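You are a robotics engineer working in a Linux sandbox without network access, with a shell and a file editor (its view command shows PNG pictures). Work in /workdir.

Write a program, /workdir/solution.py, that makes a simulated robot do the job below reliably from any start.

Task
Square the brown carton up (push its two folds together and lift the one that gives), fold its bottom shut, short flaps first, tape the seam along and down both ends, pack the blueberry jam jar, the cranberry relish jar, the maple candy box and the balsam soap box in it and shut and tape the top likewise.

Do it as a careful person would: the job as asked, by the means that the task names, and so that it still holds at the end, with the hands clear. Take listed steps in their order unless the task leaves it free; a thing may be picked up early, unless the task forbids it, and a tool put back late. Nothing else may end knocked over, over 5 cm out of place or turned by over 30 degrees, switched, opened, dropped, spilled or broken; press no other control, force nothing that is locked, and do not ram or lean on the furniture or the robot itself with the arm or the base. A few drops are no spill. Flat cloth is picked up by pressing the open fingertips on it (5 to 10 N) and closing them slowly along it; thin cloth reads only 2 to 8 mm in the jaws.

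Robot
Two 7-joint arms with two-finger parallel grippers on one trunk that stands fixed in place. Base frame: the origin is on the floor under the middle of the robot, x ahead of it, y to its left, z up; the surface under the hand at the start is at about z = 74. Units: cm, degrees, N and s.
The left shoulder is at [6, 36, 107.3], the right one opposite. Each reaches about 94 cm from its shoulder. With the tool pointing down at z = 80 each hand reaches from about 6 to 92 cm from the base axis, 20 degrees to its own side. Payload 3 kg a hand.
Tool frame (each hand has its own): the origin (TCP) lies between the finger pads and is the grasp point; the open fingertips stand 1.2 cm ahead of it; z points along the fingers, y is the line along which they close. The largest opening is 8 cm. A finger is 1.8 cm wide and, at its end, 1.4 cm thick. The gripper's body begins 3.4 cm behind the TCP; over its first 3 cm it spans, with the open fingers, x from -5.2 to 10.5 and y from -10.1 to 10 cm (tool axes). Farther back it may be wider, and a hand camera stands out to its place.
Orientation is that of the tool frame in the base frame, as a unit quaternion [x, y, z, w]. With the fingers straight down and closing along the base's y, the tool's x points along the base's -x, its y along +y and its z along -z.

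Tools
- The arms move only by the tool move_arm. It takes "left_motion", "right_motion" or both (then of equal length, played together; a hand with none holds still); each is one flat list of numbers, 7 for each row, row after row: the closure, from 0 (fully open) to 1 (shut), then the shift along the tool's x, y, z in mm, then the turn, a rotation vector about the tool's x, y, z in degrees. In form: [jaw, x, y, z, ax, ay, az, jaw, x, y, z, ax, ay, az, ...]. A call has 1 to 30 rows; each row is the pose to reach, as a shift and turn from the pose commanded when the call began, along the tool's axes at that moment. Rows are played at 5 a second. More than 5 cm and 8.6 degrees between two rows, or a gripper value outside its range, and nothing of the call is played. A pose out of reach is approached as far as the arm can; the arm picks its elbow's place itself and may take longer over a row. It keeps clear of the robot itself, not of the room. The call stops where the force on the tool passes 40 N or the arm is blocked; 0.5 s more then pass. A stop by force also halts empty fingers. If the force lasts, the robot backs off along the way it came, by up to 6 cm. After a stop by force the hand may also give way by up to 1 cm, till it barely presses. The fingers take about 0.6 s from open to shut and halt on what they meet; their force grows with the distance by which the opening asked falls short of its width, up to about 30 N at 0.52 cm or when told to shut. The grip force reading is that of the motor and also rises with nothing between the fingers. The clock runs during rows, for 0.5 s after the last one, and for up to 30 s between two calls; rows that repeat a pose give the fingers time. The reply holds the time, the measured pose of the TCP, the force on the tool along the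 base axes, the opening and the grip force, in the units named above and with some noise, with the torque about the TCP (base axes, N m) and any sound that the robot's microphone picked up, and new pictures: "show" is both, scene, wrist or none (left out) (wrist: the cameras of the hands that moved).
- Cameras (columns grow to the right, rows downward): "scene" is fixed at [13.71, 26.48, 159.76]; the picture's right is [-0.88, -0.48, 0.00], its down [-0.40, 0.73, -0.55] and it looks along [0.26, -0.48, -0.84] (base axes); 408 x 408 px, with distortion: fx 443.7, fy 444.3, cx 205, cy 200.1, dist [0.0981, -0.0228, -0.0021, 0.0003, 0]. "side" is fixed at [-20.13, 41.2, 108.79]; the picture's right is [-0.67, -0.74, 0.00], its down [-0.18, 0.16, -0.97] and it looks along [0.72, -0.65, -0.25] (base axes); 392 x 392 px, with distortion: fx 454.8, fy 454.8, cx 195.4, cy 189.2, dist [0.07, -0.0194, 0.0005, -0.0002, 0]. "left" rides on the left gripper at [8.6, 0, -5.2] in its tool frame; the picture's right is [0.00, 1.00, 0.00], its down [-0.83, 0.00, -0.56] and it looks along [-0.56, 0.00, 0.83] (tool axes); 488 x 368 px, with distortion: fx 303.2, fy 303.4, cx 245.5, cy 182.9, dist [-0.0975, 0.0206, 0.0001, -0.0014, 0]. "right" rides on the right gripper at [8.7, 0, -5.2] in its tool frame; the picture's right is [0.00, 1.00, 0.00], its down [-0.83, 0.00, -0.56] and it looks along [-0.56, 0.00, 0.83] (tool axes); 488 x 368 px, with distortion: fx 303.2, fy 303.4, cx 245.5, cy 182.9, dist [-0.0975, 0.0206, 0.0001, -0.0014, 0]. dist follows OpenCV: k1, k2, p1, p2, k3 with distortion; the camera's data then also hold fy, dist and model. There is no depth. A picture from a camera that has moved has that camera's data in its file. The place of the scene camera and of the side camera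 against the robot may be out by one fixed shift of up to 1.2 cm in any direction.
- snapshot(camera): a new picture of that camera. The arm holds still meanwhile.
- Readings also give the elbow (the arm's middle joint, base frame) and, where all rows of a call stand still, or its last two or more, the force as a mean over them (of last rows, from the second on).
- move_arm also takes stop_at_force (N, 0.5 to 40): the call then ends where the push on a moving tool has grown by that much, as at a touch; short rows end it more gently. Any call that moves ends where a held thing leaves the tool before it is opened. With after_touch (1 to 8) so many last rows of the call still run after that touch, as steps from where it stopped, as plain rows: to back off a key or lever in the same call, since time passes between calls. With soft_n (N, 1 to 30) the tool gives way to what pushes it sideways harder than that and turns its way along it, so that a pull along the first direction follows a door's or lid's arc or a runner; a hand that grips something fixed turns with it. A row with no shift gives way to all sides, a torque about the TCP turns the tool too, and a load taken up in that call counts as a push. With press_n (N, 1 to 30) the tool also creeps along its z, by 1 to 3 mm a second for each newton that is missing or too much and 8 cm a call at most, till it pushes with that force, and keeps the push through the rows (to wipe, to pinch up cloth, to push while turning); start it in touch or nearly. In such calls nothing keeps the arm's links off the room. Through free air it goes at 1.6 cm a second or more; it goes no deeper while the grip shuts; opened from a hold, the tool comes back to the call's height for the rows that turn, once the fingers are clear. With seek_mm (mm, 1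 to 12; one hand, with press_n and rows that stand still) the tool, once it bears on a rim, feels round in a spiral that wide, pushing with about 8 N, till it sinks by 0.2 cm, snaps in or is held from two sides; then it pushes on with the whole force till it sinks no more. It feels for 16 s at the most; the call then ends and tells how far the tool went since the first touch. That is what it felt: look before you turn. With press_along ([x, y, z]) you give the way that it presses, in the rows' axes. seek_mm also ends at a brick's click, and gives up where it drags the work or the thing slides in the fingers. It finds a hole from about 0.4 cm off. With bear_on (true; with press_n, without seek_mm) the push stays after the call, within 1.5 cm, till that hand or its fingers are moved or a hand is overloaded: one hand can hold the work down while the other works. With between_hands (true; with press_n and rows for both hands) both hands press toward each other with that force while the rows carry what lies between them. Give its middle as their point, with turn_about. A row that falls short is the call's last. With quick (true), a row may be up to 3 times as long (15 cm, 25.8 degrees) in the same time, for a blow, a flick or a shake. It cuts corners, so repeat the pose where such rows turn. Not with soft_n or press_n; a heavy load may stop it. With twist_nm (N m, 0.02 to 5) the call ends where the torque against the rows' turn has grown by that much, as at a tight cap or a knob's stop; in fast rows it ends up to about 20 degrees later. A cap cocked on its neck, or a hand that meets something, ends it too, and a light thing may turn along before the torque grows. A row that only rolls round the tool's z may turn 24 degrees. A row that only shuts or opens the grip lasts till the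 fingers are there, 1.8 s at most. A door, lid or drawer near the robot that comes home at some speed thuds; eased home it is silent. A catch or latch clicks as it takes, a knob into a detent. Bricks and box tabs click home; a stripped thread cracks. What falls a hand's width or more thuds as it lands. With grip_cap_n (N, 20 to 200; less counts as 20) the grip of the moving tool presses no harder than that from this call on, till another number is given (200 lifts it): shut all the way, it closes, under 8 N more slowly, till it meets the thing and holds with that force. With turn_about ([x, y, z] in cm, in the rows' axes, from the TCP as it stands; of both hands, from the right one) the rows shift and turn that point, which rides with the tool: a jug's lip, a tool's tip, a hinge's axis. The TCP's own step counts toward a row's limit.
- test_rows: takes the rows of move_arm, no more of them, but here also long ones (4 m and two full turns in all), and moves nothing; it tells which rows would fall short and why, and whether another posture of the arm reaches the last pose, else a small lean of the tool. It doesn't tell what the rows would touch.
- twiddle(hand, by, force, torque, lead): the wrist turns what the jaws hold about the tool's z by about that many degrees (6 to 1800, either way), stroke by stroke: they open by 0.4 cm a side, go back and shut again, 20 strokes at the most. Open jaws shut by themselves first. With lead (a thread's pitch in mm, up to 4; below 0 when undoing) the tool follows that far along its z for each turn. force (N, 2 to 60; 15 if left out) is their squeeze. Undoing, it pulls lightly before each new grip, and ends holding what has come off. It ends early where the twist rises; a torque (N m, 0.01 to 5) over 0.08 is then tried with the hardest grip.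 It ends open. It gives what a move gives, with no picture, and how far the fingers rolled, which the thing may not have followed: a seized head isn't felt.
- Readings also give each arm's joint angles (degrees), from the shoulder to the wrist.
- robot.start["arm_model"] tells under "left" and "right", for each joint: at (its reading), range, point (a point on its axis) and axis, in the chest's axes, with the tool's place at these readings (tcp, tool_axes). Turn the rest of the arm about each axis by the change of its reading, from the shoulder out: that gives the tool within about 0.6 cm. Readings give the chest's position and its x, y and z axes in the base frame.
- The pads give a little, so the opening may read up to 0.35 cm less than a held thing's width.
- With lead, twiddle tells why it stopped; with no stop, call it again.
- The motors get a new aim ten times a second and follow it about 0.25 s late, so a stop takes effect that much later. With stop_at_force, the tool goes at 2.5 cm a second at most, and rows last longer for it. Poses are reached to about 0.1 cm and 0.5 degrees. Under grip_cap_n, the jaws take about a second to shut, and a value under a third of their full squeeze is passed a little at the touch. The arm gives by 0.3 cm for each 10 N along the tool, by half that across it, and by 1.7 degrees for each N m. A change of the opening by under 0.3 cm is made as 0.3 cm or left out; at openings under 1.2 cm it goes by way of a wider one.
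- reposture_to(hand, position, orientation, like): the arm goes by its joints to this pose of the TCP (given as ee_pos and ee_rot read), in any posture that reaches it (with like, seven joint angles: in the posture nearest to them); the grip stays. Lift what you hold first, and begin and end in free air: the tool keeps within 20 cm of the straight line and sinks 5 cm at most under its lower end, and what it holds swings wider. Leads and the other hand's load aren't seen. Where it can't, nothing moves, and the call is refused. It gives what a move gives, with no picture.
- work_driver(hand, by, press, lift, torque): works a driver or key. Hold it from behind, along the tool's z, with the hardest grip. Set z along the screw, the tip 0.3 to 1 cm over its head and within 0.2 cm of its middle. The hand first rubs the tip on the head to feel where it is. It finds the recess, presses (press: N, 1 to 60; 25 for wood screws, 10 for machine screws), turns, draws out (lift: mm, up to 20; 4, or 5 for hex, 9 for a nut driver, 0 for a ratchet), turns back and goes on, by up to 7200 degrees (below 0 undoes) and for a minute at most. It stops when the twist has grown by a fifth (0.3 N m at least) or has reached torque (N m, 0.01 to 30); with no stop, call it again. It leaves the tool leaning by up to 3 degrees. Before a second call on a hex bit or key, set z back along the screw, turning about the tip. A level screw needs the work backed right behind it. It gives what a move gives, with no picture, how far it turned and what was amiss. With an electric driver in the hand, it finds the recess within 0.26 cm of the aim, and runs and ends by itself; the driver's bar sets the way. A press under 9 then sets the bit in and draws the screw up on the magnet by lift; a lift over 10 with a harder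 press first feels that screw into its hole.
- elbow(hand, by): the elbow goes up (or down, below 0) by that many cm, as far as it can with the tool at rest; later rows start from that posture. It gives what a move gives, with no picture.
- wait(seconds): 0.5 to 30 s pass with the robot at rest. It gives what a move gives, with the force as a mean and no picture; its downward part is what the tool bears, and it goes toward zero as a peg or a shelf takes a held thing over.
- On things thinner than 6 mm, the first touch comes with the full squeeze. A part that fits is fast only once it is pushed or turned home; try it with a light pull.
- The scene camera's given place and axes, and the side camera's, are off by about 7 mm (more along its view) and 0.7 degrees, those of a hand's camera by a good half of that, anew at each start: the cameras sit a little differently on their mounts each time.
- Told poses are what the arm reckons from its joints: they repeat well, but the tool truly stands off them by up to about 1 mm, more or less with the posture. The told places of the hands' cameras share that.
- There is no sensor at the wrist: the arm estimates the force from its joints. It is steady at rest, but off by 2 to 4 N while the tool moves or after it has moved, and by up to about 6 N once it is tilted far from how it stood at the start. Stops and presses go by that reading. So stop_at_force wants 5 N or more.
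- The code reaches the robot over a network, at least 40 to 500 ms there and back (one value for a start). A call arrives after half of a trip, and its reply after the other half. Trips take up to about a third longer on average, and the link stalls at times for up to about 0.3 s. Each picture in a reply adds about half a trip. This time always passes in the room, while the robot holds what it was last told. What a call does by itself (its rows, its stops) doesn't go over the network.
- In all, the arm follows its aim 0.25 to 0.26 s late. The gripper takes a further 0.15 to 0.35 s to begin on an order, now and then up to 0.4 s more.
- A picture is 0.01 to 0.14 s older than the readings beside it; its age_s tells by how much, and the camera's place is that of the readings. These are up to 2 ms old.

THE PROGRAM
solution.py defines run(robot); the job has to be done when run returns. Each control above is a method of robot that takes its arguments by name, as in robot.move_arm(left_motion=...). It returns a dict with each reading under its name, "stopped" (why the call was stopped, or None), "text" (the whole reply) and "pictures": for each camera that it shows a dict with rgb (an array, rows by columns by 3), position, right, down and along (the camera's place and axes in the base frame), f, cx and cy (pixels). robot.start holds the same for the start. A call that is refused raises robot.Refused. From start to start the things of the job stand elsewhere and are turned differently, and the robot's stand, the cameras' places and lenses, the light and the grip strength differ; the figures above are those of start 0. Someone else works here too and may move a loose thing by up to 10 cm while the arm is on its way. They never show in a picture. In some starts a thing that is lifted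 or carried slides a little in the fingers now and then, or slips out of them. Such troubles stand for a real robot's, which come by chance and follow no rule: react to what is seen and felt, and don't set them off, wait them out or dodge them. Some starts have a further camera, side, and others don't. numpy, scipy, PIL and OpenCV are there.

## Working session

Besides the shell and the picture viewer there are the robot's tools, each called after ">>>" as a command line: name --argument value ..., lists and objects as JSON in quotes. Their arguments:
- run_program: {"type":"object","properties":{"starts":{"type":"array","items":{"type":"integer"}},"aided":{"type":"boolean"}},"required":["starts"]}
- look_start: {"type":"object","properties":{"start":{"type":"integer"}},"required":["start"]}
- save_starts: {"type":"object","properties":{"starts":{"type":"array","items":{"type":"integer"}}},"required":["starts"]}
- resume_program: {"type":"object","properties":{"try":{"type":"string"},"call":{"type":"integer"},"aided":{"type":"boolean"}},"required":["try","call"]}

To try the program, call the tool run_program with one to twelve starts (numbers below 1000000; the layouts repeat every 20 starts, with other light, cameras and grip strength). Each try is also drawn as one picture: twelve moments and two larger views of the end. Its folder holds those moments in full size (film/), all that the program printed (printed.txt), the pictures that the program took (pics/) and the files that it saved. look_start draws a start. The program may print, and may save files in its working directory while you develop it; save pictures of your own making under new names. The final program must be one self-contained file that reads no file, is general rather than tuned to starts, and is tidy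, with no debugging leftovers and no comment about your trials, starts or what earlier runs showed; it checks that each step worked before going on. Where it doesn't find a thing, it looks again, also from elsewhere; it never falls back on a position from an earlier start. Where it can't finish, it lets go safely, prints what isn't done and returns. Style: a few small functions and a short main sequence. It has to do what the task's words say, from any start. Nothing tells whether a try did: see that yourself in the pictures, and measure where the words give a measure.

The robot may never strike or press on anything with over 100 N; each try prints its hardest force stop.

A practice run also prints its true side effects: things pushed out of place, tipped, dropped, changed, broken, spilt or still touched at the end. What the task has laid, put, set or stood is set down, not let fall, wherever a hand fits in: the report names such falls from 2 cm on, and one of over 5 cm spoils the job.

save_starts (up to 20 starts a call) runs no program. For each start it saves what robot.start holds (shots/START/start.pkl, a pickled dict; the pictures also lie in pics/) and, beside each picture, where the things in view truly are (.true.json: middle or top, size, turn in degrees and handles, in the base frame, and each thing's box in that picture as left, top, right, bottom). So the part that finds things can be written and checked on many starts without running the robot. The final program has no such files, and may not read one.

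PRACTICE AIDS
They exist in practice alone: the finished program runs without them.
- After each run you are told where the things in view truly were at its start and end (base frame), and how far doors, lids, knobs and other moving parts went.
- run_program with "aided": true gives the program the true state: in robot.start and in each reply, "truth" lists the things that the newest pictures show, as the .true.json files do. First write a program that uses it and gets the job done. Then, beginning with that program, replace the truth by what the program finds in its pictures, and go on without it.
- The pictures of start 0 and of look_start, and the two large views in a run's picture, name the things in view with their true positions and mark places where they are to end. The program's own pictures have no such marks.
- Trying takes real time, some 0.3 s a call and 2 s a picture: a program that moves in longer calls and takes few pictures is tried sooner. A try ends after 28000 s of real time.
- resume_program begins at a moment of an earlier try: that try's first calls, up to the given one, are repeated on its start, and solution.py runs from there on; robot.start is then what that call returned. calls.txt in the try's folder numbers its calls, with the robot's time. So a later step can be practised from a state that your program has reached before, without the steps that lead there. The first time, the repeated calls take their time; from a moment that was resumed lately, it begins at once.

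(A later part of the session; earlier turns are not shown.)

```bash
cd /workdir && cat src/p4.py src/p5.py
```

```text
# ---------------------------------------------------------------- setting the carton up

LYING = Shape(oblong(22.7, 26.3, 89.6), 'warm', 'not warm')     # squared, on its side
STANDING = Shape(oblong(22.7, 15.7, 100.2), 'warm', 'not warm')     # on end, all flaps straight


def sheet_route(scene):
    """Places through which the flat carton slides to where it is squared, short of what stands behind it."""
    goal = vec(max(46, scene.edge + 13), -24, -96, 0)
    behind = ~scene.free & (CELLS[..., 0] > max(scene.carton[0], scene.edge + 25))
    route = []
    for k in np.linspace(0, 1, 13)[1:]:
        place = scene.carton + (goal - scene.carton) * vec(k, k ** 0.7, k ** 1.5, 0)
        while (cells_under(place, -19.5, 19.5, 14) & behind).any() and place[0] > scene.edge + 8:
            place[0] -= 0.5
        route.append(place)
    return route


def clear_room(rig, scene, route):
    """Puts aside what the carton or the hands would run into."""
    zone = np.any([cells_under(place, -19, 19, 13.5) for place in route], 0)
    again(put_aside, rig, scene, GUN, zone | cells_under(route[-1], 0, 26, 6) | work_zone(scene.work))
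    zone |= cells_under(route[-1], -34, 0, 6) | cells_under(route[-1], -26, 0, 13)
    zone |= cells_under(scene.work, -21, 21, 24) | cells_under(scene.work, -29, 0, 16)
    for name in sorted(scene.others(GUN), key=lambda n: -scene.places[n][1]):
        again(put_aside, rig, scene, name, zone)


def from_above(rig, eye):
    return rig.look('right', eye, azimuth('right', eye) + 150)


def view_sheet(rig, scene):
    rig.rest('left')
    for _ in range(3):
        place = find_sheet([from_above(rig, at_height(scene.carton, 118) - X * 2)], scene.carton, vec(12, 12, 35, 0))
        if place is None:
            rig.rest('right')
            place = find_sheet(survey(rig), *ANYWHERE)
            rig.rest('left')
        if place is None:
            break
        moved, scene.carton = norm((place - scene.carton)[:2]), place
        if moved < 3:
            return
    raise Trouble('the flat carton is not in sight')


def slide(rig, way):
    """Presses both hands on the flat carton and slides it along a way, at whose end the hands stand abreast."""
    def pose(hand, place, height):
        yaw = place[2] - way[-1][2] - 80
        point = at_height(place, 75.9 + height) + heading(yaw) * 13.5 * SIDE[hand] + heading(yaw + 90) * np.clip(44 - way[0][0], 0, 6)
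        return Pose(point, pitched(yaw + 180, 8 * (hand == 'left')), 0.5)

    rig.rest(*HANDS)
    rig.both(lambda h: [pose(h, way[0], 14), pose(h, way[0], 1.5)])
    rig.both(lambda h: [pose(h, way[0], -0.45)] * 2, step=0.6)
    rig.both(lambda h: [pose(h, place, -0.45) for place in way], step=1.2, swing=4)
    rig.both(lambda h: [pose(h, way[-1], 2), pose(h, way[-1], 16)])


def bring_sheet(rig, scene):
    """Brings the flat carton to where it is squared."""
    route = sheet_route(scene)
    for _ in range(6):
        clear_room(rig, scene, route)
        view_sheet(rig, scene)
        route = sheet_route(scene)
        if (abs(scene.carton - route[-1]) < vec(1.5, 1.5, 5, 1)).all():
            return
        clear_room(rig, scene, route)
        way = [scene.carton] + [place for place in route if abs(place[2] - scene.carton[2]) < 36]
        slide(rig, way)
        scene.carton = way[-1]
    raise Trouble('the flat carton does not slide into place')


def left_fold_pose(sheet, angle, squeeze, lean):
    """The left fingertips against the lower fold, while the wall there stands at angle."""
    R = turn(sheet.t, -lean) @ pitched(sheet.place[2] + 180)
    height = 1.8 * sin(lean) - 0.1      # of the fingers' edge over the hinge
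    if height > 0.35 * cos(angle):
        s = (height * cos(angle) - 0.35) / sin(angle)
    else:
        s = min(0, (0.35 * cos(angle) - height) * sin(lean) / cos(lean) - 0.35 * sin(angle))
    return Pose(sheet.at(-18.5 + squeeze + s, 0, height + 0.35) - R @ vec(-0.9, 0, 1.2), R, 0.15)


def right_fold_pose(sheet, angle, squeeze, press=0):
    """The right fingertips in the notch of the fold that rises, while its wall stands at angle."""
    R = turn(sheet.t, 6) @ pitched(sheet.place[2] + 180)
    z = 0.35 + 15 * sin(angle) + max(0, -0.35 * cos(angle)) - press
    return Pose(sheet.at(3.5 + 15 * cos(angle) - squeeze, 0, z) - R @ vec(0.9, 0, 1.2), R, 0.15)


def open_sheet(rig, sheet):
    """Pushes the two folds together, lifts the one that gives, and bends it past square since it springs back."""
    def follow(steps, step):
        rig.move({'left': [left_fold_pose(sheet, angle, squeeze, lean) for angle, squeeze, lean, _ in steps],
                  'right': [right_fold_pose(sheet, angle, squeeze, press) for angle, squeeze, _, press in steps]}, step=step)

    rig.move({'left': [raised(left_fold_pose(sheet, 2, -1, 3), 12)], 'right': [raised(right_fold_pose(sheet, 2, -1), 12)]})
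    follow([(2, -1, 3, 0)], 2)
    follow([(2, 1, 3, 0)] * 3, 0.5)
    follow([(10, 0.9, 3, 0), (15, 0.6, 3, 0), (20, 0.4, 3, 0), (20, 0.4, 3, 0)], 0.6)
    follow([(30, 0.3, 3, 0), (40, 0.2, 8, 0.05), (50, 0.15, 17, 0.1), (60, 0.15, 24, 0.1), (70, 0.1, 30, 0.15),
            (80, 0.1, 30, 0.2), (88, 0.1, 30, 0.5), (90, 0, 30, 0.8)], 0.8)
    rig.go('left', rig.here('left', Z * 2 - sheet.u * 1.5), rig.here('left', Z * 14 - sheet.u * 5), step=1.5)
    rig.go('right', *[right_fold_pose(sheet, angle, 0, min(0.8, 2.6 - angle / 60)) for angle in range(90, 136, 5)], step=0.9)
    rig.wait(8)
    rig.go('right', *[right_fold_pose(sheet, angle, 0, 0.1) for angle in range(130, 84, -5)], step=0.9)
    rig.go('right', rig.here('right', Z + sheet.u * 2), rig.here('right', Z * 8 + sheet.u * 6), step=1.5)


def locate(rig, shape, guess, shear=0, good=0.6):
    """The carton's place, seen from straight above it, or None if it has not this shape."""
    z = min(shape.outline[0, 2] + 36, 131)
    for shift in (vec(-4.5, 0, 0), vec(-5, 4, 0), vec(0, -3, 2)):
        place, score = fit([from_above(rig, at_height(guess, z) + shift)], shape, guess, vec(12, 12, 30, shear))
        if score > good:
            if norm((place - guess)[:2]) < 4:
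                return place
            guess = place


def square_up(rig, scene):
    """Opens the flat carton into a tube, which lies on its side."""
    for _ in range(3):
        bring_sheet(rig, scene)
        sheet = Frame(scene.carton, TABLE)
        try:
            open_sheet(rig, sheet)
        except Trouble as why:
            print('squaring is tried again:', why)
            rig.both(lambda h: [rig.here(h, Z + sheet.u * SIDE[h] * 2), rig.here(h, Z * 16 + sheet.u * SIDE[h] * 5)])
        rig.rest('left')
        place = locate(rig, LYING, vec(*sheet.at(-6.2, 0)[:2], scene.carton[2], 0), good=0.55)
        if place is not None:
            scene.carton = place
            return
    raise Trouble('the carton does not open')


def tip_up(rig, box, end):
    """Takes the lying carton by a short bottom flap and tips it up to stand at end."""
    middle = box.at(-0.3, 0, 7.85)
    grip = Pose(box.at(-11.5, -11.8, 12.3), pitched(box.place[2] + 90, 60), 0.65)
    before = grip._replace(p=grip.p - grip.R[:, 2] * 5)

    def tipped(angle, lift):
        spin = turn(box.u, -angle)
        centre = at_height(middle[:2] + (end - middle[:2]) * angle / 90, TABLE + 7.85 * cos(angle) + 13.2 * sin(angle) + lift)
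        return Pose(centre + spin @ (grip.p - middle), spin @ grip.R)

    rig.rest('right')
    rig.swing('left', raised(before, 10), (25, 17, 54, 135, -88, 72, -45))
    rig.go('left', before)
    rig.go('left', grip, step=1)
    rig.jaws(['left'], 1)
    if rig.opening('left') > 0.15:
        rig.attempt({'left': [tipped(angle, 0.4) for angle in range(0, 91, 10)] + [tipped(90, 0)]}, step=1.5, swing=5)
    rig.jaws(['left'], 0.7)
    if rig.aim['left'].p[2] < 96:
        rig.go('left', rig.here('left', -rig.aim['left'].R[:, 2] * 5))
    rig.rest('left')


def stand_up(rig, scene):
    """Stands the carton bottom up."""
    for _ in range(3):
        lying = scene.carton
        end = vec(max(scene.work[0], scene.edge + 12), lying[1])
        tip_up(rig, Frame(lying, TABLE), end)
        scene.carton = locate(rig, STANDING, vec(*end, lying[2] + 8, -16), shear=25)
        if scene.carton is not None:
            return
        scene.carton = locate(rig, LYING, lying, good=0.55)
        if scene.carton is None:
            break
    raise Trouble('the carton does not stand on end')


def pinch_pose(place, hand, z, jaw=None):
    """A hand over the middle of a short flap of the standing carton."""
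    across = heading(place[2] + place[3])
    return Pose(Frame(place, z).at(11 * SIDE[hand], 0) + across * 0.17 * SIDE[hand], pitched(place[2] + place[3] - 90), jaw)


def true_up(rig, scene):
    """Carries the standing carton by its short flaps to the work place and makes its corners square."""
    goal = scene.work
    for _ in range(4):
        place = scene.carton
        rig.both(lambda h: [pinch_pose(place, h, 109, 0.55), pinch_pose(place, h, 103)])
        if not rig.attempt({h: [pinch_pose(place, h, 98.3)] for h in HANDS}, step=1, stop_at_force=12):
            rig.jaws(HANDS, 1)
            beyond = goal - vec(0, 0, 0, np.clip(place[3] * 0.5 + np.sign(place[3]) * 5, -14, 14))
            way = [place + (beyond - place) * k for k in np.linspace(0, 1, 6)] + [beyond, goal]
            rig.attempt({h: [pinch_pose(p, h, 98.8) for p in way] + [pinch_pose(goal, h, 98.3)] for h in HANDS}, step=1.5, swing=5)
            rig.jaws(HANDS, 0.55)
        between = (rig.aim['left'].p + rig.aim['right'].p) / 2
        rig.both(lambda h: [rig.here(h, Z * 6)])
        rig.rest('left')
        scene.carton = locate(rig, STANDING, vec(*between[:2], goal[2], 0), shear=25)
        if scene.carton is None:
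            break
        if (abs(scene.carton - goal) < vec(1.5, 2, 5, 3)).all():
            return
    raise Trouble('the carton does not stand square')

# ---------------------------------------------------------------- folding and taping

BOTTOM_UP, UPRIGHT = 92.65, 85.25       # the height of the upper flaps' hinges


def outline(z):
    return Shape(oblong(22.7, 15.7, z), 'warm', 'not warm')


def find_box(rig, scene, z, shape=None, good=0.6):
    """Looks where the carton stands, shut or of the shape given. Returns its frame at the hinges' height z."""
    place = locate(rig, shape or outline(z + 0.35), scene.carton * vec(1, 1, 1, 0), good=good)
    if place is None:
        raise Trouble('the carton is not as it should be')
    scene.carton = place
    return Frame(place, z)


def covered(view, box, s, v, z):
    """The share of a patch around this point of the carton's frame that shows card."""
    patch = np.array([[box.at(s + a, v + b, z) for a in (-1.2, 0, 1.2)] for b in (-1.2, 0, 1.2)])
    return view.sample(view.masks['warm'], patch).mean()


def flap_pose(box, hand, long, angle, face, gap=0):
    """Fingers on the outside (face 1) or the inside (face -1) of a flap that leans inward by angle."""
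    inward = -SIDE[hand] * (box.t if long else box.u)
    station = SIDE[hand] * (2 - max(angle, 0) / 17)       # the hands pass each other as the long flaps come down
    hinge = box.at(station, 7.5 * SIDE[hand]) if long else box.at(11 * SIDE[hand], 0, -0.35)
    lean = 28 + (hand == 'right') * np.clip(face * angle / 5, 0, 12) if long else 35
    R = tool_axes(inward * sin(lean) - Z * cos(lean), -box.t)
    if hand == 'right' and not long:
        R = turn(box.u, -18) @ R
    along, normal = Z * cos(angle) + inward * sin(angle), face * (Z * sin(angle) - inward * cos(angle))
    steep = -R[:, 2] @ normal
    if steep > 0:       # the fingertips touch the flap's face
        reach, off = 6.5 - min(2, 3 * steep), vec(0.9, 1.4) @ abs(normal @ R[:, :2])
    else:       # the fingers' sides touch its edge
        reach, off = 6.5, ((0.9 if long else 1.9) - 1.1 * steep) / (-R[:, 2] @ along)
    return Pose(hinge + along * reach + normal * (off + gap + 0.35 * (face > 0)) - R[:, 2] * 1.2, R, 0 if long else 1)


def sweep(rig, box, long, face, angles, step=1, **options):
    """Both hands bend a pair of flaps through these angles. Returns why they stopped short, or None."""
    return rig.attempt({h: [flap_pose(box, h, long, a, face) for a in angles] for h in HANDS}, step=step, **options)


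def tuck_pose(box, hand, angle, gap=0):
    """The inner one of the open fingers on a short flap, so that it can follow the flap into the carton."""
    inward = -SIDE[hand] * box.u
    R = turn(box.u, -22 * (hand == 'right')) @ tool_axes(inward * sin(12) - Z * cos(12), -box.t)
    along, normal = Z * cos(angle) + inward * sin(angle), Z * sin(angle) - inward * cos(angle)
    touch = box.at(11 * SIDE[hand], -2, -0.35) + along * (5 if angle < 75 else 3.6) + normal * (0.35 + gap)
    return Pose(touch - R @ vec(-0.9 * (hand == 'right'), SIDE[hand] * (5.4 if angle < 78 else 4), 1.2), R, 0)


def raise_short(rig, box):
    """Gets under the spread short flaps and bends them in so far that they spring back to upright."""
    def under(hand, out, up):
        pose = flap_pose(box, hand, False, -90, 1, 0.5)
        return pose._replace(p=pose.p + box.u * SIDE[hand] * out + Z * up)

    rig.both(lambda h: [under(h, 3, 12), under(h, 3, 0), under(h, 0, 0)])
    if sweep(rig, box, False, 1, range(-90, 56, 5)) or sweep(rig, box, False, 1, range(50, -31, -10), step=1.5):
        raise Trouble('the short flaps do not come up')
    rig.both(lambda h: [rig.here(h, Z * 6)])


def fold_short(rig, box, dwell):
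    """Folds the short flaps in and holds them well past level so that they stay level. Fails if one sticks out."""
    rig.both(lambda h: [raised(tuck_pose(box, h, 0, 3), 8), tuck_pose(box, h, 0, 3)])
    angles = (0, 15, 30, 45, 60, 77, 79, 90, 105, 120, 135, 150)
    rig.both(lambda h: [tuck_pose(box, h, a) for a in (*angles, {'left': 162, 'right': 155}[h])], step=1)
    rig.wait(dwell)
    rig.both(lambda h: [tuck_pose(box, h, a) for a in (150, 130, 110, 90, 79)], step=1.5)
    rig.both(lambda h: [rig.here(h, Z * 12 + box.u * SIDE[h] * 4)], step=2.5)
    rig.rest('left')
    view = from_above(rig, at_height(box.place, 125) - X * 4.5)
    rig.rest('right')
    return max(covered(view, box, 15 * end, 0, 2) for end in (-1, 1)) < 0.5


def hold_pose(box, z, s=6, v=-0.3, skew=-25):
    """The left fingertips on the long flaps; as given, one on each side of the seam."""
    R = pitched(box.place[2] - 90 + skew, -50)
    return Pose(box.at(s, v, z + 0.35) - R @ vec(0.9, 0, 1.2), R, 0)


def hold_down(rig, box, *spot):
    """Bears on the long flaps with the left hand, at about 22 N, so that they stay shut and the carton stays put."""
    rig.go('left', hold_pose(box, -0.7, *spot), step=0.6)
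    rig.go('left', rig.here('left', -Z * np.clip((22 - rig.force('left')[2]) * 0.04, -0.2, 0.8)))
    if rig.force('left')[2] < 8:
        raise Trouble('the left hand finds no flaps under it')


def fold_long(rig, box, start):
    """Folds the long flaps from the angle start and leaves the left hand on them. Fails if they catch."""
    def beside(hand, out, up):
        pose = flap_pose(box, hand, True, start, 1, 1.2)
        return pose._replace(p=pose.p + (box.t * SIDE[hand] * out + Z * up) * (start < 0))

    rig.both(lambda h: [beside(h, 0, 0)._replace(p=box.at(13 * SIDE[h], 13 * SIDE[h], 11.5)),
                        beside(h, 2.5, 5), beside(h, 2.5, 0), beside(h, 0, 0)])
    if sweep(rig, box, True, 1, range(start, 41, 10), step=0.8, stop_at_force=15) or sweep(rig, box, True, 1, (50, 60, 70, 80, 88, 96)):
        rig.both(lambda h: [rig.here(h, box.t * SIDE[h] * 2 + Z), rig.here(h, box.t * SIDE[h] * 4 + Z * 8)])
        rig.rest(*HANDS)
        return False
    rig.go('left', rig.here('left', Z * 3), hold_pose(box, 2.5, v=-1), step=1, swing=6)
    hold_down(rig, box)
    rig.go('right', rig.here('right', Z * 3 + box.t), rig.here('right', Z * 12 + box.t * 6), step=2)
    return True


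def gun_pose(box, s, z, slope, v=0):
    """The grip on the gun that has the roller at (s, v, z) and the handle rising toward the right end by slope."""
    ahead, side = -box.u * cos(slope) - Z * sin(slope), Z * cos(slope) - box.u * sin(slope)
    under = np.cross(side, ahead)
    return Pose(box.at(s, v, z + 0.35) - ahead * 18.9 + side * 3.35 + under * 0.3,
                tool_axes(under * cos(16) + ahead * sin(16), -ahead), 1)


def lay_tape(rig, scene, z):
    """Rolls a strip up the left end, along the seam and down the right end, and tears it off."""
    def roll(way, step):
        carry(rig, scene, *[gun_pose(box, *point) for point in way], step=step, swing=6 if step > 2 else 4)

    box = find_box(rig, scene, z, good=0.4)
    take(rig, scene, GUN)
    carry(rig, scene, raised(scene.grasp, 26))
    roll([(24, 3, 70, 8), (8, 4, 90, 7), (-6, 4, 90, 7), (-16, 3, 100)], 2.5)
    roll([(-15, -5.1, 115), (-13, -5.1, 115)], 1.5)
    roll([(-11.2, -5.1, 115)] * 3, 0.4)
    roll([(-11.25, -4.1, 112), (-11.4, -2.2, 100), (-11.7, -0.6, 90)], 0.6)
    roll([(-11.85, 0, 80), (-11.6, 0.6, 74), (-11.1, 1.1, 70), (-10.8, 1.5, 70), (-10.6, 1.5, 70), (-10.3, 0.55, 70), (-9, 0.5, 72)], 0.45)
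    rig.go('left', hold_pose(box, 2), hold_pose(box, 2, 2, -5.8, -8), step=1.5)
    hold_down(rig, box, 2, -5.8, -8)
    roll([(-5, 0.4, 66), (10.6, 0.4, 66)], 0.8)
    roll([(11.4, 0.9, 68), (12.3, 0.9, 68), (12.9, 0.4, 68), (12.9, -0.3, 66), (11.5, -0.8, 62), (11.4, -0.8, 32)], 0.75)
    roll([(10.6, -0.6, 28), (10, -0.4, 25), (10, -4.5, 25)], 0.5)
    roll([(15, -4.5, 25), (20, -4, 35)], 0.8)
    roll([(24, 3, 70, 8)], 2.1)


def taped(rig, box):
    """Whether tape, which is more saturated than card, lies along the seam and down both ends."""
    for end, yaw, pitch in ((0, 270, 34), (-1, 180, 15), (1, 250, 34)):
        view = rig.look('right', box.at(24 * end, 0, 26), box.place[2] + yaw, pitch)
        track = [(11.35 * end, z) for z in (-1.2, -1.9, -2.6, -3.3)] if end else [(s, 0.35) for s in range(-10, 11, 2)]
        sat = view.sample(view.sat, np.array([[box.at(s, v, z) for v in (-4.5, -0.8, 0.8, 4.5)] for s, z in track]))
        DEV('contrast', sat[:, 1:3].min(1) - sat[:, ::3].mean(1))
        if (sat[:, 1:3].min(1) - sat[:, ::3].mean(1)).min() < 0.05:
            return False
    return True


def return_gun(rig, scene, zone):
    """Lays the gun where it belongs, or aside while that place is in the zone."""
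    if scene.held is None:
        take(rig, scene, GUN)
        carry(rig, scene, raised(scene.grasp, 26))
    lay_down(rig, scene, spare_place(scene, GUN, zone, scene.gun_home), 26)


def seal(rig, scene, z, start, zone):
    """Folds the upper flaps shut from the angle start, short ones first, and tapes them."""
    box = Frame(scene.carton, z)
    rig.rest(*HANDS)
    for attempt in range(3):
        if attempt or start:
            raise_short(rig, box)
        if fold_short(rig, box, 28 if attempt else 20) and fold_long(rig, box, start):
            break
    else:
        raise Trouble('the flaps do not fold shut')
    for attempt in range(3):
        if attempt and not fold_long(rig, box, 0):
            break
        again(lay_tape, rig, scene, z)
        rig.go('left', rig.here('left', Z * 5), rig.here('left', Z * 13 - box.u * 12), step=2)
        again(return_gun, rig, scene, zone)
        rig.rest(*HANDS)
        box = find_box(rig, scene, z)
        if taped(rig, box):
            return
    raise Trouble('the tape does not lie along the seam and down both ends')


def seal_bottom(rig, scene):
    seal(rig, scene, BOTTOM_UP, 0, work_zone(scene.carton))
```

```bash
cd /workdir && cat src/p6.py src/p7.py src/dev.py; ls runs | tail -20; ls runs/054_start100
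```

```text
# ---------------------------------------------------------------- turning the carton over and packing it

CLAMP_POSTURE = {'left': (-10, 56, 56, 111, 46, 30, -126), 'right': (54, 45, -80, 158, 94, 109, -168)}
# The goods in their order, each with the side or the end of the carton that it goes to.
GOODS = {'blueberry jam jar': -1, 'cranberry relish jar': 1, 'maple candy box': 1, 'balsam soap box': -1}
FLAPS = np.r_[oblong(37.8, 14.4, UPRIGHT + 0.6), oblong(21.7, 31, UPRIGHT + 0.6)]
SPREAD = Shape(FLAPS[(abs(FLAPS[:, :2]) > (12, 8.5)).any(1)], 'warm', 'not warm')      # the top flaps level


def clamp_pose(box, hand, roll, tilt, z, gap):
    """A level hand against an end wall, rolled about the carton's length."""
    inward, camera = -SIDE[hand] * box.u, turn(box.u, -roll) @ -Z
    R = tool_axes(inward * cos(tilt) + camera * sin(tilt), camera)
    edge = -0.9 * np.sign(tilt)
    return Pose(at_height(box.place, z) - inward * (11.35 + gap) + camera * edge - R @ vec(edge, 0, 1.2), R, 0.2)


def turn_over(rig, scene):
    """Rolls the carton onto its taped bottom between the two hands, and sets it where the left hand reaches into it."""
    def follow(way, **options):
        rig.both(lambda h: [clamp_pose(box, h, *point) for point in way], **options)

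    def clamped():
        return (rig.force('right') - rig.force('left')) @ box.u > 10

    for _ in range(3):
        box = find_box(rig, scene, BOTTOM_UP)
        rig.rest(*HANDS)
        for h in HANDS:
            rig.swing(h, clamp_pose(box, h, 0, 25, 100, 7), CLAMP_POSTURE[h])
        follow([(0, 25, 100, 7), (0, 9, 84.8, 2)], step=2)
        follow([(0, 9, 84.8, -0.6)] * 2, step=0.5)
        if clamped():
            break
        follow([(0, 9, 84.8, 2), (0, 25, 100, 7)])
        rig.rest(*HANDS)
    else:
        raise Trouble('the hands get no hold on the carton')
    follow([(0, 6, 91, -0.6)], step=1)
    scene.carton = vec(scene.work[0], -24, scene.work[2], 0)
    box = Frame(scene.carton, UPRIGHT)
    follow([(0, 6, 91, -0.6)], step=1, swing=2)
    follow([(roll, 6 - roll / 15, 91, -0.6) for roll in range(10, 181, 10)], swing=6)
    follow([(180, -9, 83.2, -0.6)], step=1)
    if not clamped():
        raise Trouble('the carton has left the hands')
    follow([(180, -9, 82, -0.6), (180, -9, 82, 0.6), (180, -9, 83, 2.5)], step=0.5)
    follow([(180, -25, 100, 7)], step=2.5)
    rig.rest(*HANDS)
    find_box(rig, scene, UPRIGHT, outline(UPRIGHT + 7.5))


def bend_out(rig, box, long):
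    """Bends a pair of top flaps out and far down, so that they spring back to about level."""
    def inside(hand, up):
        return raised(flap_pose(box, hand, long, 0, -1, 1.2), up)

    rig.both(lambda h: [inside(h, 0)._replace(p=box.at(15 * SIDE[h], 9 * SIDE[h] * long, 14))])
    rig.both(lambda h: [Pose(box.at(2 * SIDE[h], 7 * SIDE[h], 11))] * long + [inside(h, 3.5), inside(h, 0)])
    if not sweep(rig, box, long, -1, range(0, -161, -10)):
        sweep(rig, box, long, -1, range(-160, -69, 10), step=1.5)
    rig.both(lambda h: [rig.here(h, Z * 10)])


def open_top(rig, scene):
    """Spreads the four top flaps, so that a hand can dip into the carton."""
    for _ in range(3):
        box = Frame(scene.carton, UPRIGHT)
        bend_out(rig, box, False)
        bend_out(rig, box, True)
        rig.rest(*HANDS)
        box = find_box(rig, scene, UPRIGHT, SPREAD, good=0.3)
        if min(covered(rig.seen, box, s, v, 0.5) for s, v in ((16, -2), (-16, -2), (0, 13), (0, -13))) > 0.5:
            return
    raise Trouble('the top flaps do not stay open')


def packed_pose(box, name):
    """Where the hand lets go of one of the goods: the jars stand in the middle, the boxes lie at the ends."""
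    side = GOODS[name]
    if 'jar' in name:
        return Pose(box.at(0, 3.5 * side, -5.2), pitched(box.place[2] + 90 * side, 18), 0.15)
    return Pose(box.at(6.2 * side, 1.6, -4.5), turn(box.t, -15 * side) @ pitched(box.place[2] - 90, 10), 0.28)


def put_in(rig, scene, name):
    take(rig, scene, name, to_pack=True)
    grasp, goal = scene.grasp, packed_pose(Frame(scene.carton, UPRIGHT), name)
    between = Pose(at_height((grasp.p + goal.p) / 2, 95), pitched(80, 18))
    carry(rig, scene, Pose(at_height(grasp.p, 95)), between, Pose(at_height(goal.p, 95), goal.R))
    set_down(rig, scene, goal)
    del scene.places[name]
    rig.go('left', raised(between, 4))


def pack(rig, scene):
    for name in GOODS:
        rig.rest('right')
        again(put_in, rig, scene, name)
        rig.rest('left')
        find_box(rig, scene, UPRIGHT, SPREAD, good=0.3)


def seal_top(rig, scene):
    beside = cells_under(scene.carton, -13, 13, 9.5)
    in_the_way = scene.gun_home is not None and room(beside, GUN, scene.gun_home)[0] <= 0
    seal(rig, scene, UPRIGHT, -90, work_zone(scene.carton) if in_the_way else beside)


def put_gun_back(rig, scene):
    """Where the carton stands on the gun's own place, pushes it to the left and lays the gun there."""
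    def push(by, up=0):
        R = turn(box.u, -18) @ pitched(box.place[2] + 180, 40)
        return Pose(box.at(12.8 - by, 0, up - 3), R, 0.3)

    if scene.gun_home is not None:
        box = Frame(scene.carton, UPRIGHT)
        distance = max(0, scene.gun_home[1] + 25 - box.place[1])
        rig.go('right', push(-2, 14), push(-2))
        rig.go('right', push(distance), push(distance - 2), step=1)
        rig.go('right', push(distance - 3, 14))
        scene.carton = np.r_[box.at(-distance, 0)[:2], box.place[2:]]
        find_box(rig, scene, UPRIGHT)
        again(return_gun, rig, scene, cells_under(scene.carton, -13, 13, 9.5))
    rig.rest(*HANDS)


# ---------------------------------------------------------------- the job

STEPS = {'find the things': look_round,
         'square the carton up': square_up,
         'stand it bottom up': stand_up,
         'make its corners square': true_up,
         'shut and tape its bottom': seal_bottom,
         'turn it over': turn_over,
         'open its top': open_top,
         'pack the goods': pack,
         'shut and tape its top': seal_top,
         'put the tape gun back': put_gun_back}


def let_go(rig, scene):
    """Puts back what is held and takes the hands clear."""
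    with suppress(Trouble):
        if scene.held:
            hand = THINGS[scene.held].hand
            carry(rig, scene, Pose(at_height(rig.aim[hand].p, max(rig.aim[hand].p[2] + 8, 103))))
            lay_down(rig, scene, scene.places[scene.held], 26)
    if scene.held:
        rig.attempt({THINGS[scene.held].hand: [rig.here(THINGS[scene.held].hand, -Z * 35)]}, step=0.5, stop_at_force=8)
    rig.attempt({h: [Pose(jaw=0)] * 4 + [rig.here(h, Z * 12)] for h in HANDS})
    with suppress(Trouble):
        rig.rest(*HANDS)


def run(robot):
    rig, scene = Rig(robot), Scene()
    for number, step in enumerate(STEPS.values()):
        try:
            step(rig, scene)
        except Trouble as why:
            print(f'Stopped: {why}. Not done: {", ".join(list(STEPS)[number:])}.')
            let_go(rig, scene)
            return
    print('The carton is packed and taped at its bottom and top.')


# ---- dev hooks
import pickle, base64, zlib, traceback
np.set_printoptions(precision=2, suppress=True, linewidth=200)
VERBOSE = False; SC = []; REL = [None, None]; TRUTH = {}; CALLS = [0]; RIG = []; LOG = open('log.txt', 'w')
def log(*a): print(*a, file=LOG, flush=True)
class Spy:
    def __init__(s, r): s.r = r; s.start = r.start; s.Refused = r.Refused; s.note(r.start)
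    def note(s, x):
        for t in x.get('truth') or []: TRUTH[t['name']] = t
    def __getattr__(s, n):
        def f(**kw):
            x = getattr(s.r, n)(**kw); CALLS[0] += 1; s.note(x)
            ex = [l for l in x['text'].split('\n') if not l.startswith(('time','left_','right_','chest','left joints','right joints','pictures','stops so far','stopped in','heard: rip'))] if n != 'snapshot' else []
            if x.get('stopped'): ex.append(x['stopped'].split(';')[0])
            if ex: log(f'  !{CALLS[0]} {n} in', [q.name for q in traceback.extract_stack()[:-1] if q.name not in ('g', 'f', 'play', 'attempt', 'move', 'go', 'both', 'again')][-2:], ' / '.join(ex).replace('approached as far as the arm can', '')[:230])
            for h in HANDS if n == 'move_arm' else ():
                if h + '_motion' in kw:
                    q = np.array(x[h + '_joint angles']); lo, hi = np.array(s.start['arm_model'][h]['range']).T; m = np.minimum(q - lo, hi - q)
                    if m.min() < 4: log(f'      lim {CALLS[0]}', h, f'j{m.argmin() + 1}={q[m.argmin()]:.0f}', [f.name for f in traceback.extract_stack()[:-1] if f.name not in ('g', 'f', 'play', 'attempt', 'move', 'go', 'both', 'again', 'carry', 'follow')][-1])
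            if SC and SC[0].held and n != 'snapshot':
                name = SC[0].held; h = THINGS[name].hand; t = truth_of(name)
                if t:
                    R = Rotation.from_quat(x[h + '_ee_rot']).as_matrix(); rel = R.T @ (vec(*t[0]) - x[h + '_ee_pos'])
                    if VERBOSE or REL[0] != name or norm(rel - REL[1]) > 0.3:
                        log(f"    ~{CALLS[0]} t={x['time']:.1f} {name[:9]} rel {rel} z {x[h + '_ee_pos'][2]:.0f} tilt {t[2]} o {x[h + '_opening']} g {x[h + '_gripper_force']} F {vec(*x[h + '_contact_force'])} T {R.T @ x[h + '_wrist_torque']}"); REL[:] = name, rel
            return x
        return f
def say(tag=''):
    g = RIG[0]; l = g.state
    log(f"#{CALLS[0]} {tag} t={l['time']:.0f}", *[f"| {h[0]} {g.measured(h,0).p.round(1)} F{g.force(h).round(0)} o{l[h+'_opening']:.1f} {[round(v) for v in l[h+'_joint angles']]}" for h in HANDS])
def carton():
    o = [''.join(w[:2] for w in n.replace('brown carton ', '').replace(' flap', '').split()) + f"={t['now']:.0f}" for n, t in TRUTH.items() if 'now' in t and abs(t['now']) > 2.5 and n not in ('brown carton left wall', 'brown carton right wall')]
    t = TRUTH.get('brown carton'); i = TRUTH.get('brown carton inside')
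    return ' '.join(sorted(o)) + f" tilt {t and t['tilt']} {i and (i['top'], i['yaw'])}"
def spy(name, after):
    f = globals()[name]
    def g(*a, **k):
        r = f(*a, **k); after(r, *a); return r
    globals()[name] = g
def truth_of(name):
    t = TRUTH.get('red tape gun' if name == GUN else name); return t and (t['centre'], t['yaw'], t.get('tilt'))
_fit = fit; LAST = [0]
def fit(*a, **k):
    r = _fit(*a, **k); LAST[0] = r[1]; return r
def peek(rig):
    if TRUTH: rig.robot.snapshot(camera='scene')
    return carton()
def DEV(tag, *a): log('   ', tag, *a)
spy('take', lambda r, rig, sc, n, *a: log(f'#{CALLS[0]} took', n, sc.places[n][:3], truth_of(n), 'o', rig.opening(THINGS[n].hand)))
spy('locate', lambda r, *a: log(f'#{CALLS[0]} locate', r, round(float(LAST[0]), 2), carton()))
spy('view_sheet', lambda r, rig, sc: log(f'#{CALLS[0]} sheet', Frame(sc.carton, 0).at(-7.5, 0)[:2], sc.carton[2].round(1), round(float(LAST[0]), 2), truth_of('brown carton')))
spy('fold_short', lambda r, rig, *a: log(f'#{CALLS[0]} short', r, peek(rig)))
spy('raise_short', lambda r, rig, *a: log(f'#{CALLS[0]} raised', peek(rig)))
spy('hold_down', lambda r, rig, *a: log(f'#{CALLS[0]} hold', rig.force('left')))
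spy('fold_long', lambda r, rig, *a: log(f'#{CALLS[0]} long', r, rig.force('left')))
spy('put_in', lambda r, rig, sc, n: (peek(rig), log(f'#{CALLS[0]} packed', n, truth_of(n))))
def keep(tag, scene):
    rig = RIG[0]; log(f"#{CALLS[0]} KEEP {tag} t={rig.state['time']:.0f}")
    d = dict(calls=CALLS[0], aim={h: tuple(a) for h, a in rig.aim.items()}, gains=rig.gains, offset=rig.offset, scene=dict(vars(scene), grasp=None), step=tag)
    open(f'keep_{tag}.txt', 'w').write(base64.b64encode(zlib.compress(pickle.dumps(d))).decode())
BLOB = None
def run(robot):
    rig, scene, first = Rig(Spy(robot)), Scene(), 0; RIG.append(rig); SC.append(scene)
    if BLOB:
        d = pickle.loads(zlib.decompress(base64.b64decode(BLOB))); CALLS[0] = d['calls']; first = d['step'] + 1
        rig.aim = {h: Pose(*a) for h, a in d['aim'].items()}; rig.gains = d['gains']; rig.offset = d['offset']; scene.__dict__.update(d['scene'])
    for number, step in list(enumerate(STEPS.values()))[first:]:
        try:
            step(rig, scene); keep(number, scene)
            if number == 0: log('edge', scene.edge, 'work', scene.work, rig.offset)
        except Trouble as why:
            log('STOP', why, [f'{q.name}:{q.lineno}' for q in traceback.extract_tb(why.__traceback__)]); say('END'); print('STOP', number, str(why)[:150])
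            let_go(rig, scene); return
    print('DONE')
048_start51
049_start51
050_start64
050_start66
050_start69
050_start71
051_start73
051_start84
051_start86
051_start89
052_start86
053_start86
054_start100
054_start101
054_start102
054_start103
054_start105
054_start106
054_start107
054_start109
calls.txt
film
film.png
keep_0.txt
keep_1.txt
keep_2.txt
keep_3.txt
keep_4.txt
keep_5.txt
keep_6.txt
keep_7.txt
log.txt
pics
printed.txt
solution.py
```

```bash
cd /workdir && cat runs/054_start100/log.txt | cut -c1-260 | tail -60
```

```text
#62 sheet [ 42.78 -18.95] -90.0 0.82 ([43.0, -19.0, 74.2], -90.0, 0)
#72 sheet [ 46.65 -16.77] -94.6 0.82 ([46.8, -16.8, 74.2], -96.0, 0)
#86 locate [ 46.   -18.24 -93.95   0.  ] 0.85 bawa=93 tilt 0 ([41.3, -17.1, 81.8], -95.0)
#86 KEEP 1 t=180
#98 locate [ 44.79 -17.98 -82.51 -10.45] 0.89 bawa=101 tilt 90 ([44.8, -16.6, 92.1], -83.0)
#98 KEEP 2 t=208
#108 locate [  42.46  -24.97 -110.89   -0.16] 0.99 bawa=90 tilt 90 ([42.4, -25.0, 92.1], -111.0)
#108 KEEP 3 t=229
#121 short True bawa=90 lebo=95 ribo=90 tilt 90 ([42.5, -25.0, 92.1], -112.0)
#128 hold [-1.3  3.9 19.6]
#129 long True [ 0.1  1.1 18.5]
#131 locate [  42.58  -24.63 -106.31    0.  ] 0.61 babo=90 bawa=88 frbo=90 lebo=95 ribo=90 tilt 90 ([42.5, -25.1, 92.1], -107.0)
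#138 took tape gun [ 44.46 -59.49  10.53] ([44.5, -59.8, 78.6], 11.0, 3) o 2.19
    ~139 t=309.5 tape gun rel [-4.44  1.74  1.25] z 103 tilt 3 o 2.19 g 29.4 F [ 0.1 -0.2 -4.4] T [ 0.07  0.22 -0.01]
      lim 147 left j7=117 hold_down
      lim 148 left j7=118 hold_down
#148 hold [ 0.3  1.6 22.2]
    ~150 t=349.6 tape gun rel [-4.74  1.34  1.26] z 105 tilt 91 o 2.31 g 28.9 F [ 0.8 -2.9 -4.3] T [ 0.33 -0.03  0.62]
    ~151 t=352.8 tape gun rel [-4.88  0.88  1.16] z 100 tilt 91 o 2.52 g 29.0 F [ 0.1 -7.9 -3.3] T [ 0.44 -0.16  0.86]
  !152 move_arm in ['roll', 'carry'] heard: snap
    ~153 t=358.5 tape gun rel [-4.8   1.61  1.26] z 115 tilt 90 o 2.22 g 28.8 F [ 1.8 -1.7 -4.7] T [ 0.1  -0.24  0.27]
#164 locate [  42.53  -24.68 -106.48    0.  ] 0.93 babo=90 bawa=88 frbo=90 lebo=95 ribo=91 tilt 90 ([42.5, -25.1, 92.1], -107.0)
    contrast [0.43 0.42 0.42 0.41 0.43 0.43 0.41 0.4  0.41 0.4  0.37]
      lim 167 right j7=118 look
    contrast [0.42 0.41 0.41 0.41]
    contrast [0.35 0.34 0.34 0.33]
#170 KEEP 4 t=392
#172 locate [  42.56  -24.63 -106.36    0.  ] 0.94 babo=90 bawa=88 frbo=90 lebo=95 ribo=91 tilt 90 ([42.5, -25.1, 92.1], -107.0)
#190 locate [  42.62  -23.93 -109.87    0.  ] 0.98 babo=90 bawa=88 frbo=90 lebo=92 ribo=90 tilt 90 ([42.5, -24.3, 74.8], -110.0)
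#190 KEEP 5 t=441
#205 locate [  42.45  -23.68 -110.19    0.  ] 0.86 babo=90 bato=-85 bawa=88 frbo=90 frto=-83 lebo=92 leto=-84 ribo=90 rito=-85 tilt 90 ([42.3, -24.1, 74.8], -110.0)
#205 KEEP 6 t=477
#225 took blueberry jam jar [  60.45   21.11 -192.84] ([60.3, 21.3, 78.7], -168.0, 0) o 5.01
    ~226 t=520.2 blueberry rel [-0.97  0.04  2.82] z 95 tilt 0 o 5.01 g 17.0 F [-0.3  0.2 -3. ] T [ 0.03 -0.03  0.11]
#232 packed blueberry jam jar ([39.2, -22.4, 77.2], -73.0, 0)
#236 locate [  42.4   -23.65 -110.25    0.  ] 0.86 babo=90 bato=-85 bawa=88 frbo=90 frto=-83 lebo=92 leto=-84 ribo=90 rito=-85 tilt 90 ([42.3, -24.1, 74.8], -110.0)
#245 took cranberry relish jar [  49.84   13.03 -294.75] ([49.9, 13.0, 78.8], 71.0, 0) o 5.01
    ~246 t=561.1 cranberry rel [-0.92 -0.05  2.94] z 95 tilt 0 o 5.01 g 17.4 F [-0.4  1.2 -0.5] T [-0.25 -0.2   0.22]
#253 packed cranberry relish jar ([45.7, -24.8, 77.2], -2.0, 0)
#257 locate [  42.46  -23.71 -110.28    0.  ] 0.86 babo=90 bato=-85 bawa=88 frbo=90 frto=-83 lebo=92 leto=-84 ribo=90 rito=-85 tilt 90 ([42.3, -24.1, 74.8], -110.0)
#266 took maple candy box [62.01  5.13  3.33] ([62.2, 5.2, 77.4], -176.0, 0) o 4.92
    ~267 t=606.0 maple can rel [ 2.31 -0.06  3.3 ] z 95 tilt 22 o 4.92 g 18.7 F [ 0.4  0.8 -0.8] T [ 0.   -0.13  0.11]
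  !270 move_arm in ['set_down', 'carry'] stopped in row 4 (left hand): the force on the tool changed by as much as was asked
    ~272 t=615.5 maple can rel [0.79 0.56 6.31] z 82 tilt 0 o 5.73 g 0.0 F [-0.6  0.4  3.2] T [-0.09 -0.32  0.16]
#275 packed maple candy box ([39.9, -30.4, 76.2], 168.0, 0)
#279 locate [  42.47  -23.69 -110.28    0.  ] 0.86 babo=90 bato=-85 bawa=88 frbo=90 frto=-83 lebo=92 leto=-84 ribo=90 rito=-85 tilt 90 ([42.3, -24.1, 74.8], -110.0)
#288 took balsam soap box [  35.4     9.4  -167.48] ([35.4, 9.4, 77.5], -167.0, 0) o 4.77
    ~289 t=651.5 balsam so rel [1.77 0.02 3.06] z 95 tilt 25 o 4.77 g 17.6 F [ 0.1 -0.6 -1.2] T [0.01 0.1  0.04]
    ~293 t=658.5 balsam so rel [ 1.02 -0.33  4.98] z 81 tilt 0 o 5.76 g 0.0 F [-0.5 -1.6  0.5] T [-0.09 -0.09  0.22]
#296 packed balsam soap box ([44.5, -17.0, 76.2], -27.0, 0)
#300 locate [  42.57  -23.68 -110.5     0.  ] 0.86 babo=90 bato=-85 bawa=88 frbo=90 frto=-83 lebo=90 leto=-84 ribo=90 rito=-85 tilt 90 ([42.5, -24.1, 74.8], -110.0)
#300 KEEP 7 t=670
#307 raised babo=90 bato=-85 bawa=88 frbo=90 frto=-83 lebo=90 leto=10 ribo=90 rito=-74 tilt 90 ([43.2, -22.4, 74.8], -110.0)
#319 short False babo=90 bato=-84 bawa=88 frbo=90 frto=-83 lebo=90 leto=77 ribo=90 rito=-66 tilt 90 ([43.0, -22.6, 74.8], -109.0)
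#325 raised babo=90 bato=-84 bawa=88 frbo=90 frto=-83 lebo=90 leto=76 ribo=90 rito=-85 tilt 90 ([43.3, -21.7, 74.8], -108.0)
#337 short False babo=90 bato=-84 bawa=88 frbo=90 frto=-83 lebo=90 leto=77 ribo=90 rito=-66 tilt 90 ([43.0, -22.3, 74.8], -108.0)
#343 raised babo=90 bato=-84 bawa=88 frbo=90 frto=-83 lebo=90 leto=76 ribo=90 rito=-85 tilt 90 ([43.3, -21.3, 74.8], -107.0)
#355 short False babo=90 bato=-84 bawa=88 frbo=90 frto=-83 lebo=90 leto=79 ribo=90 rito=-66 tilt 90 ([42.9, -22.5, 74.8], -107.0)
STOP the flaps do not fold shut ['run:1242', 'seal_top:1113', 'seal:990']
#356 END t=856 | l [ 46.  22. 110.] F[ 0.  1. -1.] o8.0 [21, -23, -2, 138, -1, 65, 20] | r [ 46. -56. 110.] F[-1.  1.  0.] o8.0 [-1, -20, -24, 134, -9, 65, -20]
```

```bash
cd /workdir && cat runs/054_start102/log.txt | cut -c1-260 | tail -70
```

```text
    ~55 t=102.9 maple can rel [-0.15 -0.03  1.44] z 84 tilt 0 o 4.87 g 21.7 F [ 0.9  0.9 -3.2] T [ 0.31 -0.23 -0.11]
#67 took blueberry jam jar [  52.75    1.01 -160.56] ([52.6, 1.0, 78.8], -85.0, 0) o 4.99
    ~68 t=128.2 blueberry rel [-0.92  0.01  2.84] z 87 tilt 0 o 4.99 g 22.0 F [ 0.1  0.5 -2. ] T [-0.19 -0.11  0.06]
#77 sheet [ 39.05 -18.69] -85.9 0.79 ([39.1, -18.5, 74.2], -86.0, 0)
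#87 sheet [ 46.53 -16.81] -95.3 0.8 ([46.6, -16.6, 74.2], -95.0, 0)
#101 locate [ 45.92 -18.47 -94.78   0.  ] 0.71 bawa=95 tilt 0 ([41.3, -16.8, 81.8], -95.0)
#101 KEEP 1 t=221
#113 locate [ 44.61 -18.49 -85.29  -8.94] 0.8 bawa=100 tilt 90 ([44.5, -17.1, 92.1], -85.0)
#113 KEEP 2 t=250
#123 locate [  42.44  -25.1  -110.47   -1.29] 0.94 bawa=91 tilt 90 ([42.4, -24.9, 92.1], -111.0)
#123 KEEP 3 t=272
#136 short True bawa=91 lebo=92 ribo=90 tilt 90 ([42.5, -24.9, 92.1], -111.0)
#143 hold [-2.6  1.7 18.3]
#144 long True [-0.3 -0.3 17. ]
#146 locate [  42.7   -24.65 -107.17    0.  ] 0.61 babo=90 bawa=88 frbo=90 lebo=92 ribo=90 tilt 90 ([42.5, -24.9, 92.1], -108.0)
#153 took tape gun [ 43.85 -59.04  22.43] ([43.8, -59.0, 78.7], 22.0, 3) o 2.21
    ~154 t=357.1 tape gun rel [-4.16  1.77  1.13] z 103 tilt 2 o 2.21 g 21.7 F [-0.1  0.6 -5.5] T [0.22 0.18 0.02]
  !160 move_arm in ['roll', 'carry'] heard: snap, rip
      lim 162 left j7=117 hold_down
      lim 163 left j7=117 hold_down
#163 hold [-1.4  1.  19.4]
    ~165 t=399.0 tape gun rel [-4.5   1.34  1.21] z 105 tilt 91 o 2.35 g 22.3 F [-1.2 -1.2 -6.6] T [-0.19  0.11  0.31]
    ~166 t=402.3 tape gun rel [-4.73  0.81  1.14] z 100 tilt 92 o 2.54 g 21.7 F [-2.5 -5.3 -6.5] T [0.02 0.18 0.85]
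  !167 move_arm in ['roll', 'carry'] heard: snap
    ~168 t=408.8 tape gun rel [-4.65  1.65  1.19] z 115 tilt 90 o 2.21 g 21.9 F [-1.1 -2.1 -7. ] T [-0.08  0.19  0.32]
#179 locate [  42.62  -24.75 -106.85    0.  ] 0.93 babo=90 bawa=88 frbo=90 lebo=92 ribo=90 tilt 90 ([42.5, -24.9, 92.1], -108.0)
    contrast [0.41 0.4  0.4  0.41 0.41 0.4  0.4  0.38 0.4  0.38 0.36]
      lim 182 right j7=119 look
    contrast [0.01 0.   0.   0.02]
#189 hold [-3.3  1.7 16.5]
#190 long True [ 0.3 -0.6 14.5]
#192 locate [  42.8   -24.81 -106.49    0.  ] 0.59 babo=90 bawa=88 frbo=90 lebo=92 ribo=90 tilt 90 ([42.6, -25.2, 92.1], -108.0)
#199 took tape gun [ 44.52 -55.84  22.79] ([44.5, -55.8, 78.7], 23.0, 3) o 2.21
    ~200 t=483.6 tape gun rel [-4.36  1.75  1.23] z 103 tilt 2 o 2.21 g 22.2 F [ 0.1  0.6 -4.6] T [0.21 0.11 0.01]
  !206 move_arm in ['roll', 'carry'] heard: snap, rip
      lim 208 left j7=117 hold_down
      lim 209 left j7=117 hold_down
#209 hold [-0.8 -2.6 20.3]
    ~211 t=525.5 tape gun rel [-4.67  1.3   1.21] z 105 tilt 91 o 2.35 g 22.2 F [-2.3 -0.5 -6.4] T [-0.17  0.19  0.52]
    ~212 t=528.9 tape gun rel [-4.89  0.78  1.19] z 100 tilt 92 o 2.59 g 22.4 F [-3.1 -6.7 -6. ] T [ 0.09 -0.03  0.89]
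  !213 move_arm in ['roll', 'carry'] heard: snap
    ~214 t=534.6 tape gun rel [-4.81  1.64  1.3 ] z 115 tilt 91 o 2.23 g 22.1 F [-3.4 -1.  -7.6] T [-0.2   0.19  0.22]
    ~216 t=541.6 tape gun rel [-4.78  1.73  1.59] z 103 tilt 5 o 2.21 g 21.9 F [ 0.4 -0.3 -5.7] T [ 0.05  0.13 -0.01]
  !218 move_arm in ['set_down', 'carry'] stopped in row 6 (right hand): the force on the tool changed by as much as was asked
    ~218 t=546.8 tape gun rel [-4.89  1.72  1.24] z 77 tilt 0 o 2.21 g 22.5 F [-1.1  1.3 -2.2] T [ 0.33 -0.35 -0.13]
#226 locate [  42.63  -24.95 -106.65    0.  ] 0.93 babo=90 bawa=88 frbo=90 lebo=92 ribo=90 tilt 90 ([42.5, -25.2, 92.1], -108.0)
    contrast [0.41 0.4  0.41 0.41 0.41 0.41 0.4  0.38 0.39 0.37 0.36]
      lim 229 right j7=118 look
    contrast [0.01 0.   0.   0.01]
#236 hold [-2.7  1.1 19.5]
#237 long True [ 1.4 -1.  17.8]
#239 locate [  42.85  -24.94 -106.71    0.  ] 0.58 babo=90 bawa=88 frbo=90 lebo=92 ribo=90 tilt 90 ([42.7, -25.3, 92.1], -108.0)
#246 took tape gun [ 44.67 -55.73  22.93] ([44.6, -55.8, 78.7], 23.0, 2) o 2.21
    ~247 t=610.4 tape gun rel [-4.25  1.75  1.08] z 103 tilt 2 o 2.21 g 21.9 F [ 1.2 -0.4 -6.4] T [0.08 0.25 0.05]
  !253 move_arm in ['roll', 'carry'] heard: snap, rip
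      lim 255 left j7=116 hold_down
      lim 256 left j7=117 hold_down
#256 hold [ 1.3  0.7 19.8]
    ~258 t=652.2 tape gun rel [-4.61  1.3   1.02] z 105 tilt 91 o 2.33 g 22.5 F [-1.9 -0.4 -6.3] T [-0.15  0.18  0.37]
    ~259 t=655.6 tape gun rel [-4.84  0.84  0.94] z 100 tilt 91 o 2.54 g 21.8 F [-2.5 -5.2 -5.6] T [0.04 0.15 0.86]
  !260 move_arm in ['roll', 'carry'] heard: snap
    ~261 t=661.3 tape gun rel [-4.84  1.57  1.01] z 115 tilt 90 o 2.23 g 21.7 F [-0.9 -1.1 -7.1] T [-0.1   0.28  0.23]
#272 locate [  42.7   -25.   -106.66    0.  ] 0.93 babo=90 bawa=88 frbo=90 lebo=92 ribo=90 tilt 90 ([42.6, -25.2, 92.1], -108.0)
    contrast [0.4  0.4  0.41 0.41 0.41 0.41 0.4  0.39 0.39 0.38 0.36]
      lim 275 right j7=118 look
    contrast [-0.    0.   -0.01  0.02]
STOP the tape does not lie along the seam and down both ends ['run:1242', 'seal_bottom:1005', 'seal:1001']
#276 END t=695 | l [ 46.  22. 110.] F[ 0. -0. -2.] o8.0 [21, -23, -2, 138, -1, 65, 20] | r [ 47.6  -8.7 111.4] F[ 0.  0. -2.] o8.0 [-13, -21, 40, 132, 29, 57, 118]
      lim 277 right j7=119 let_go
      lim 278 right j7=119 rest
```

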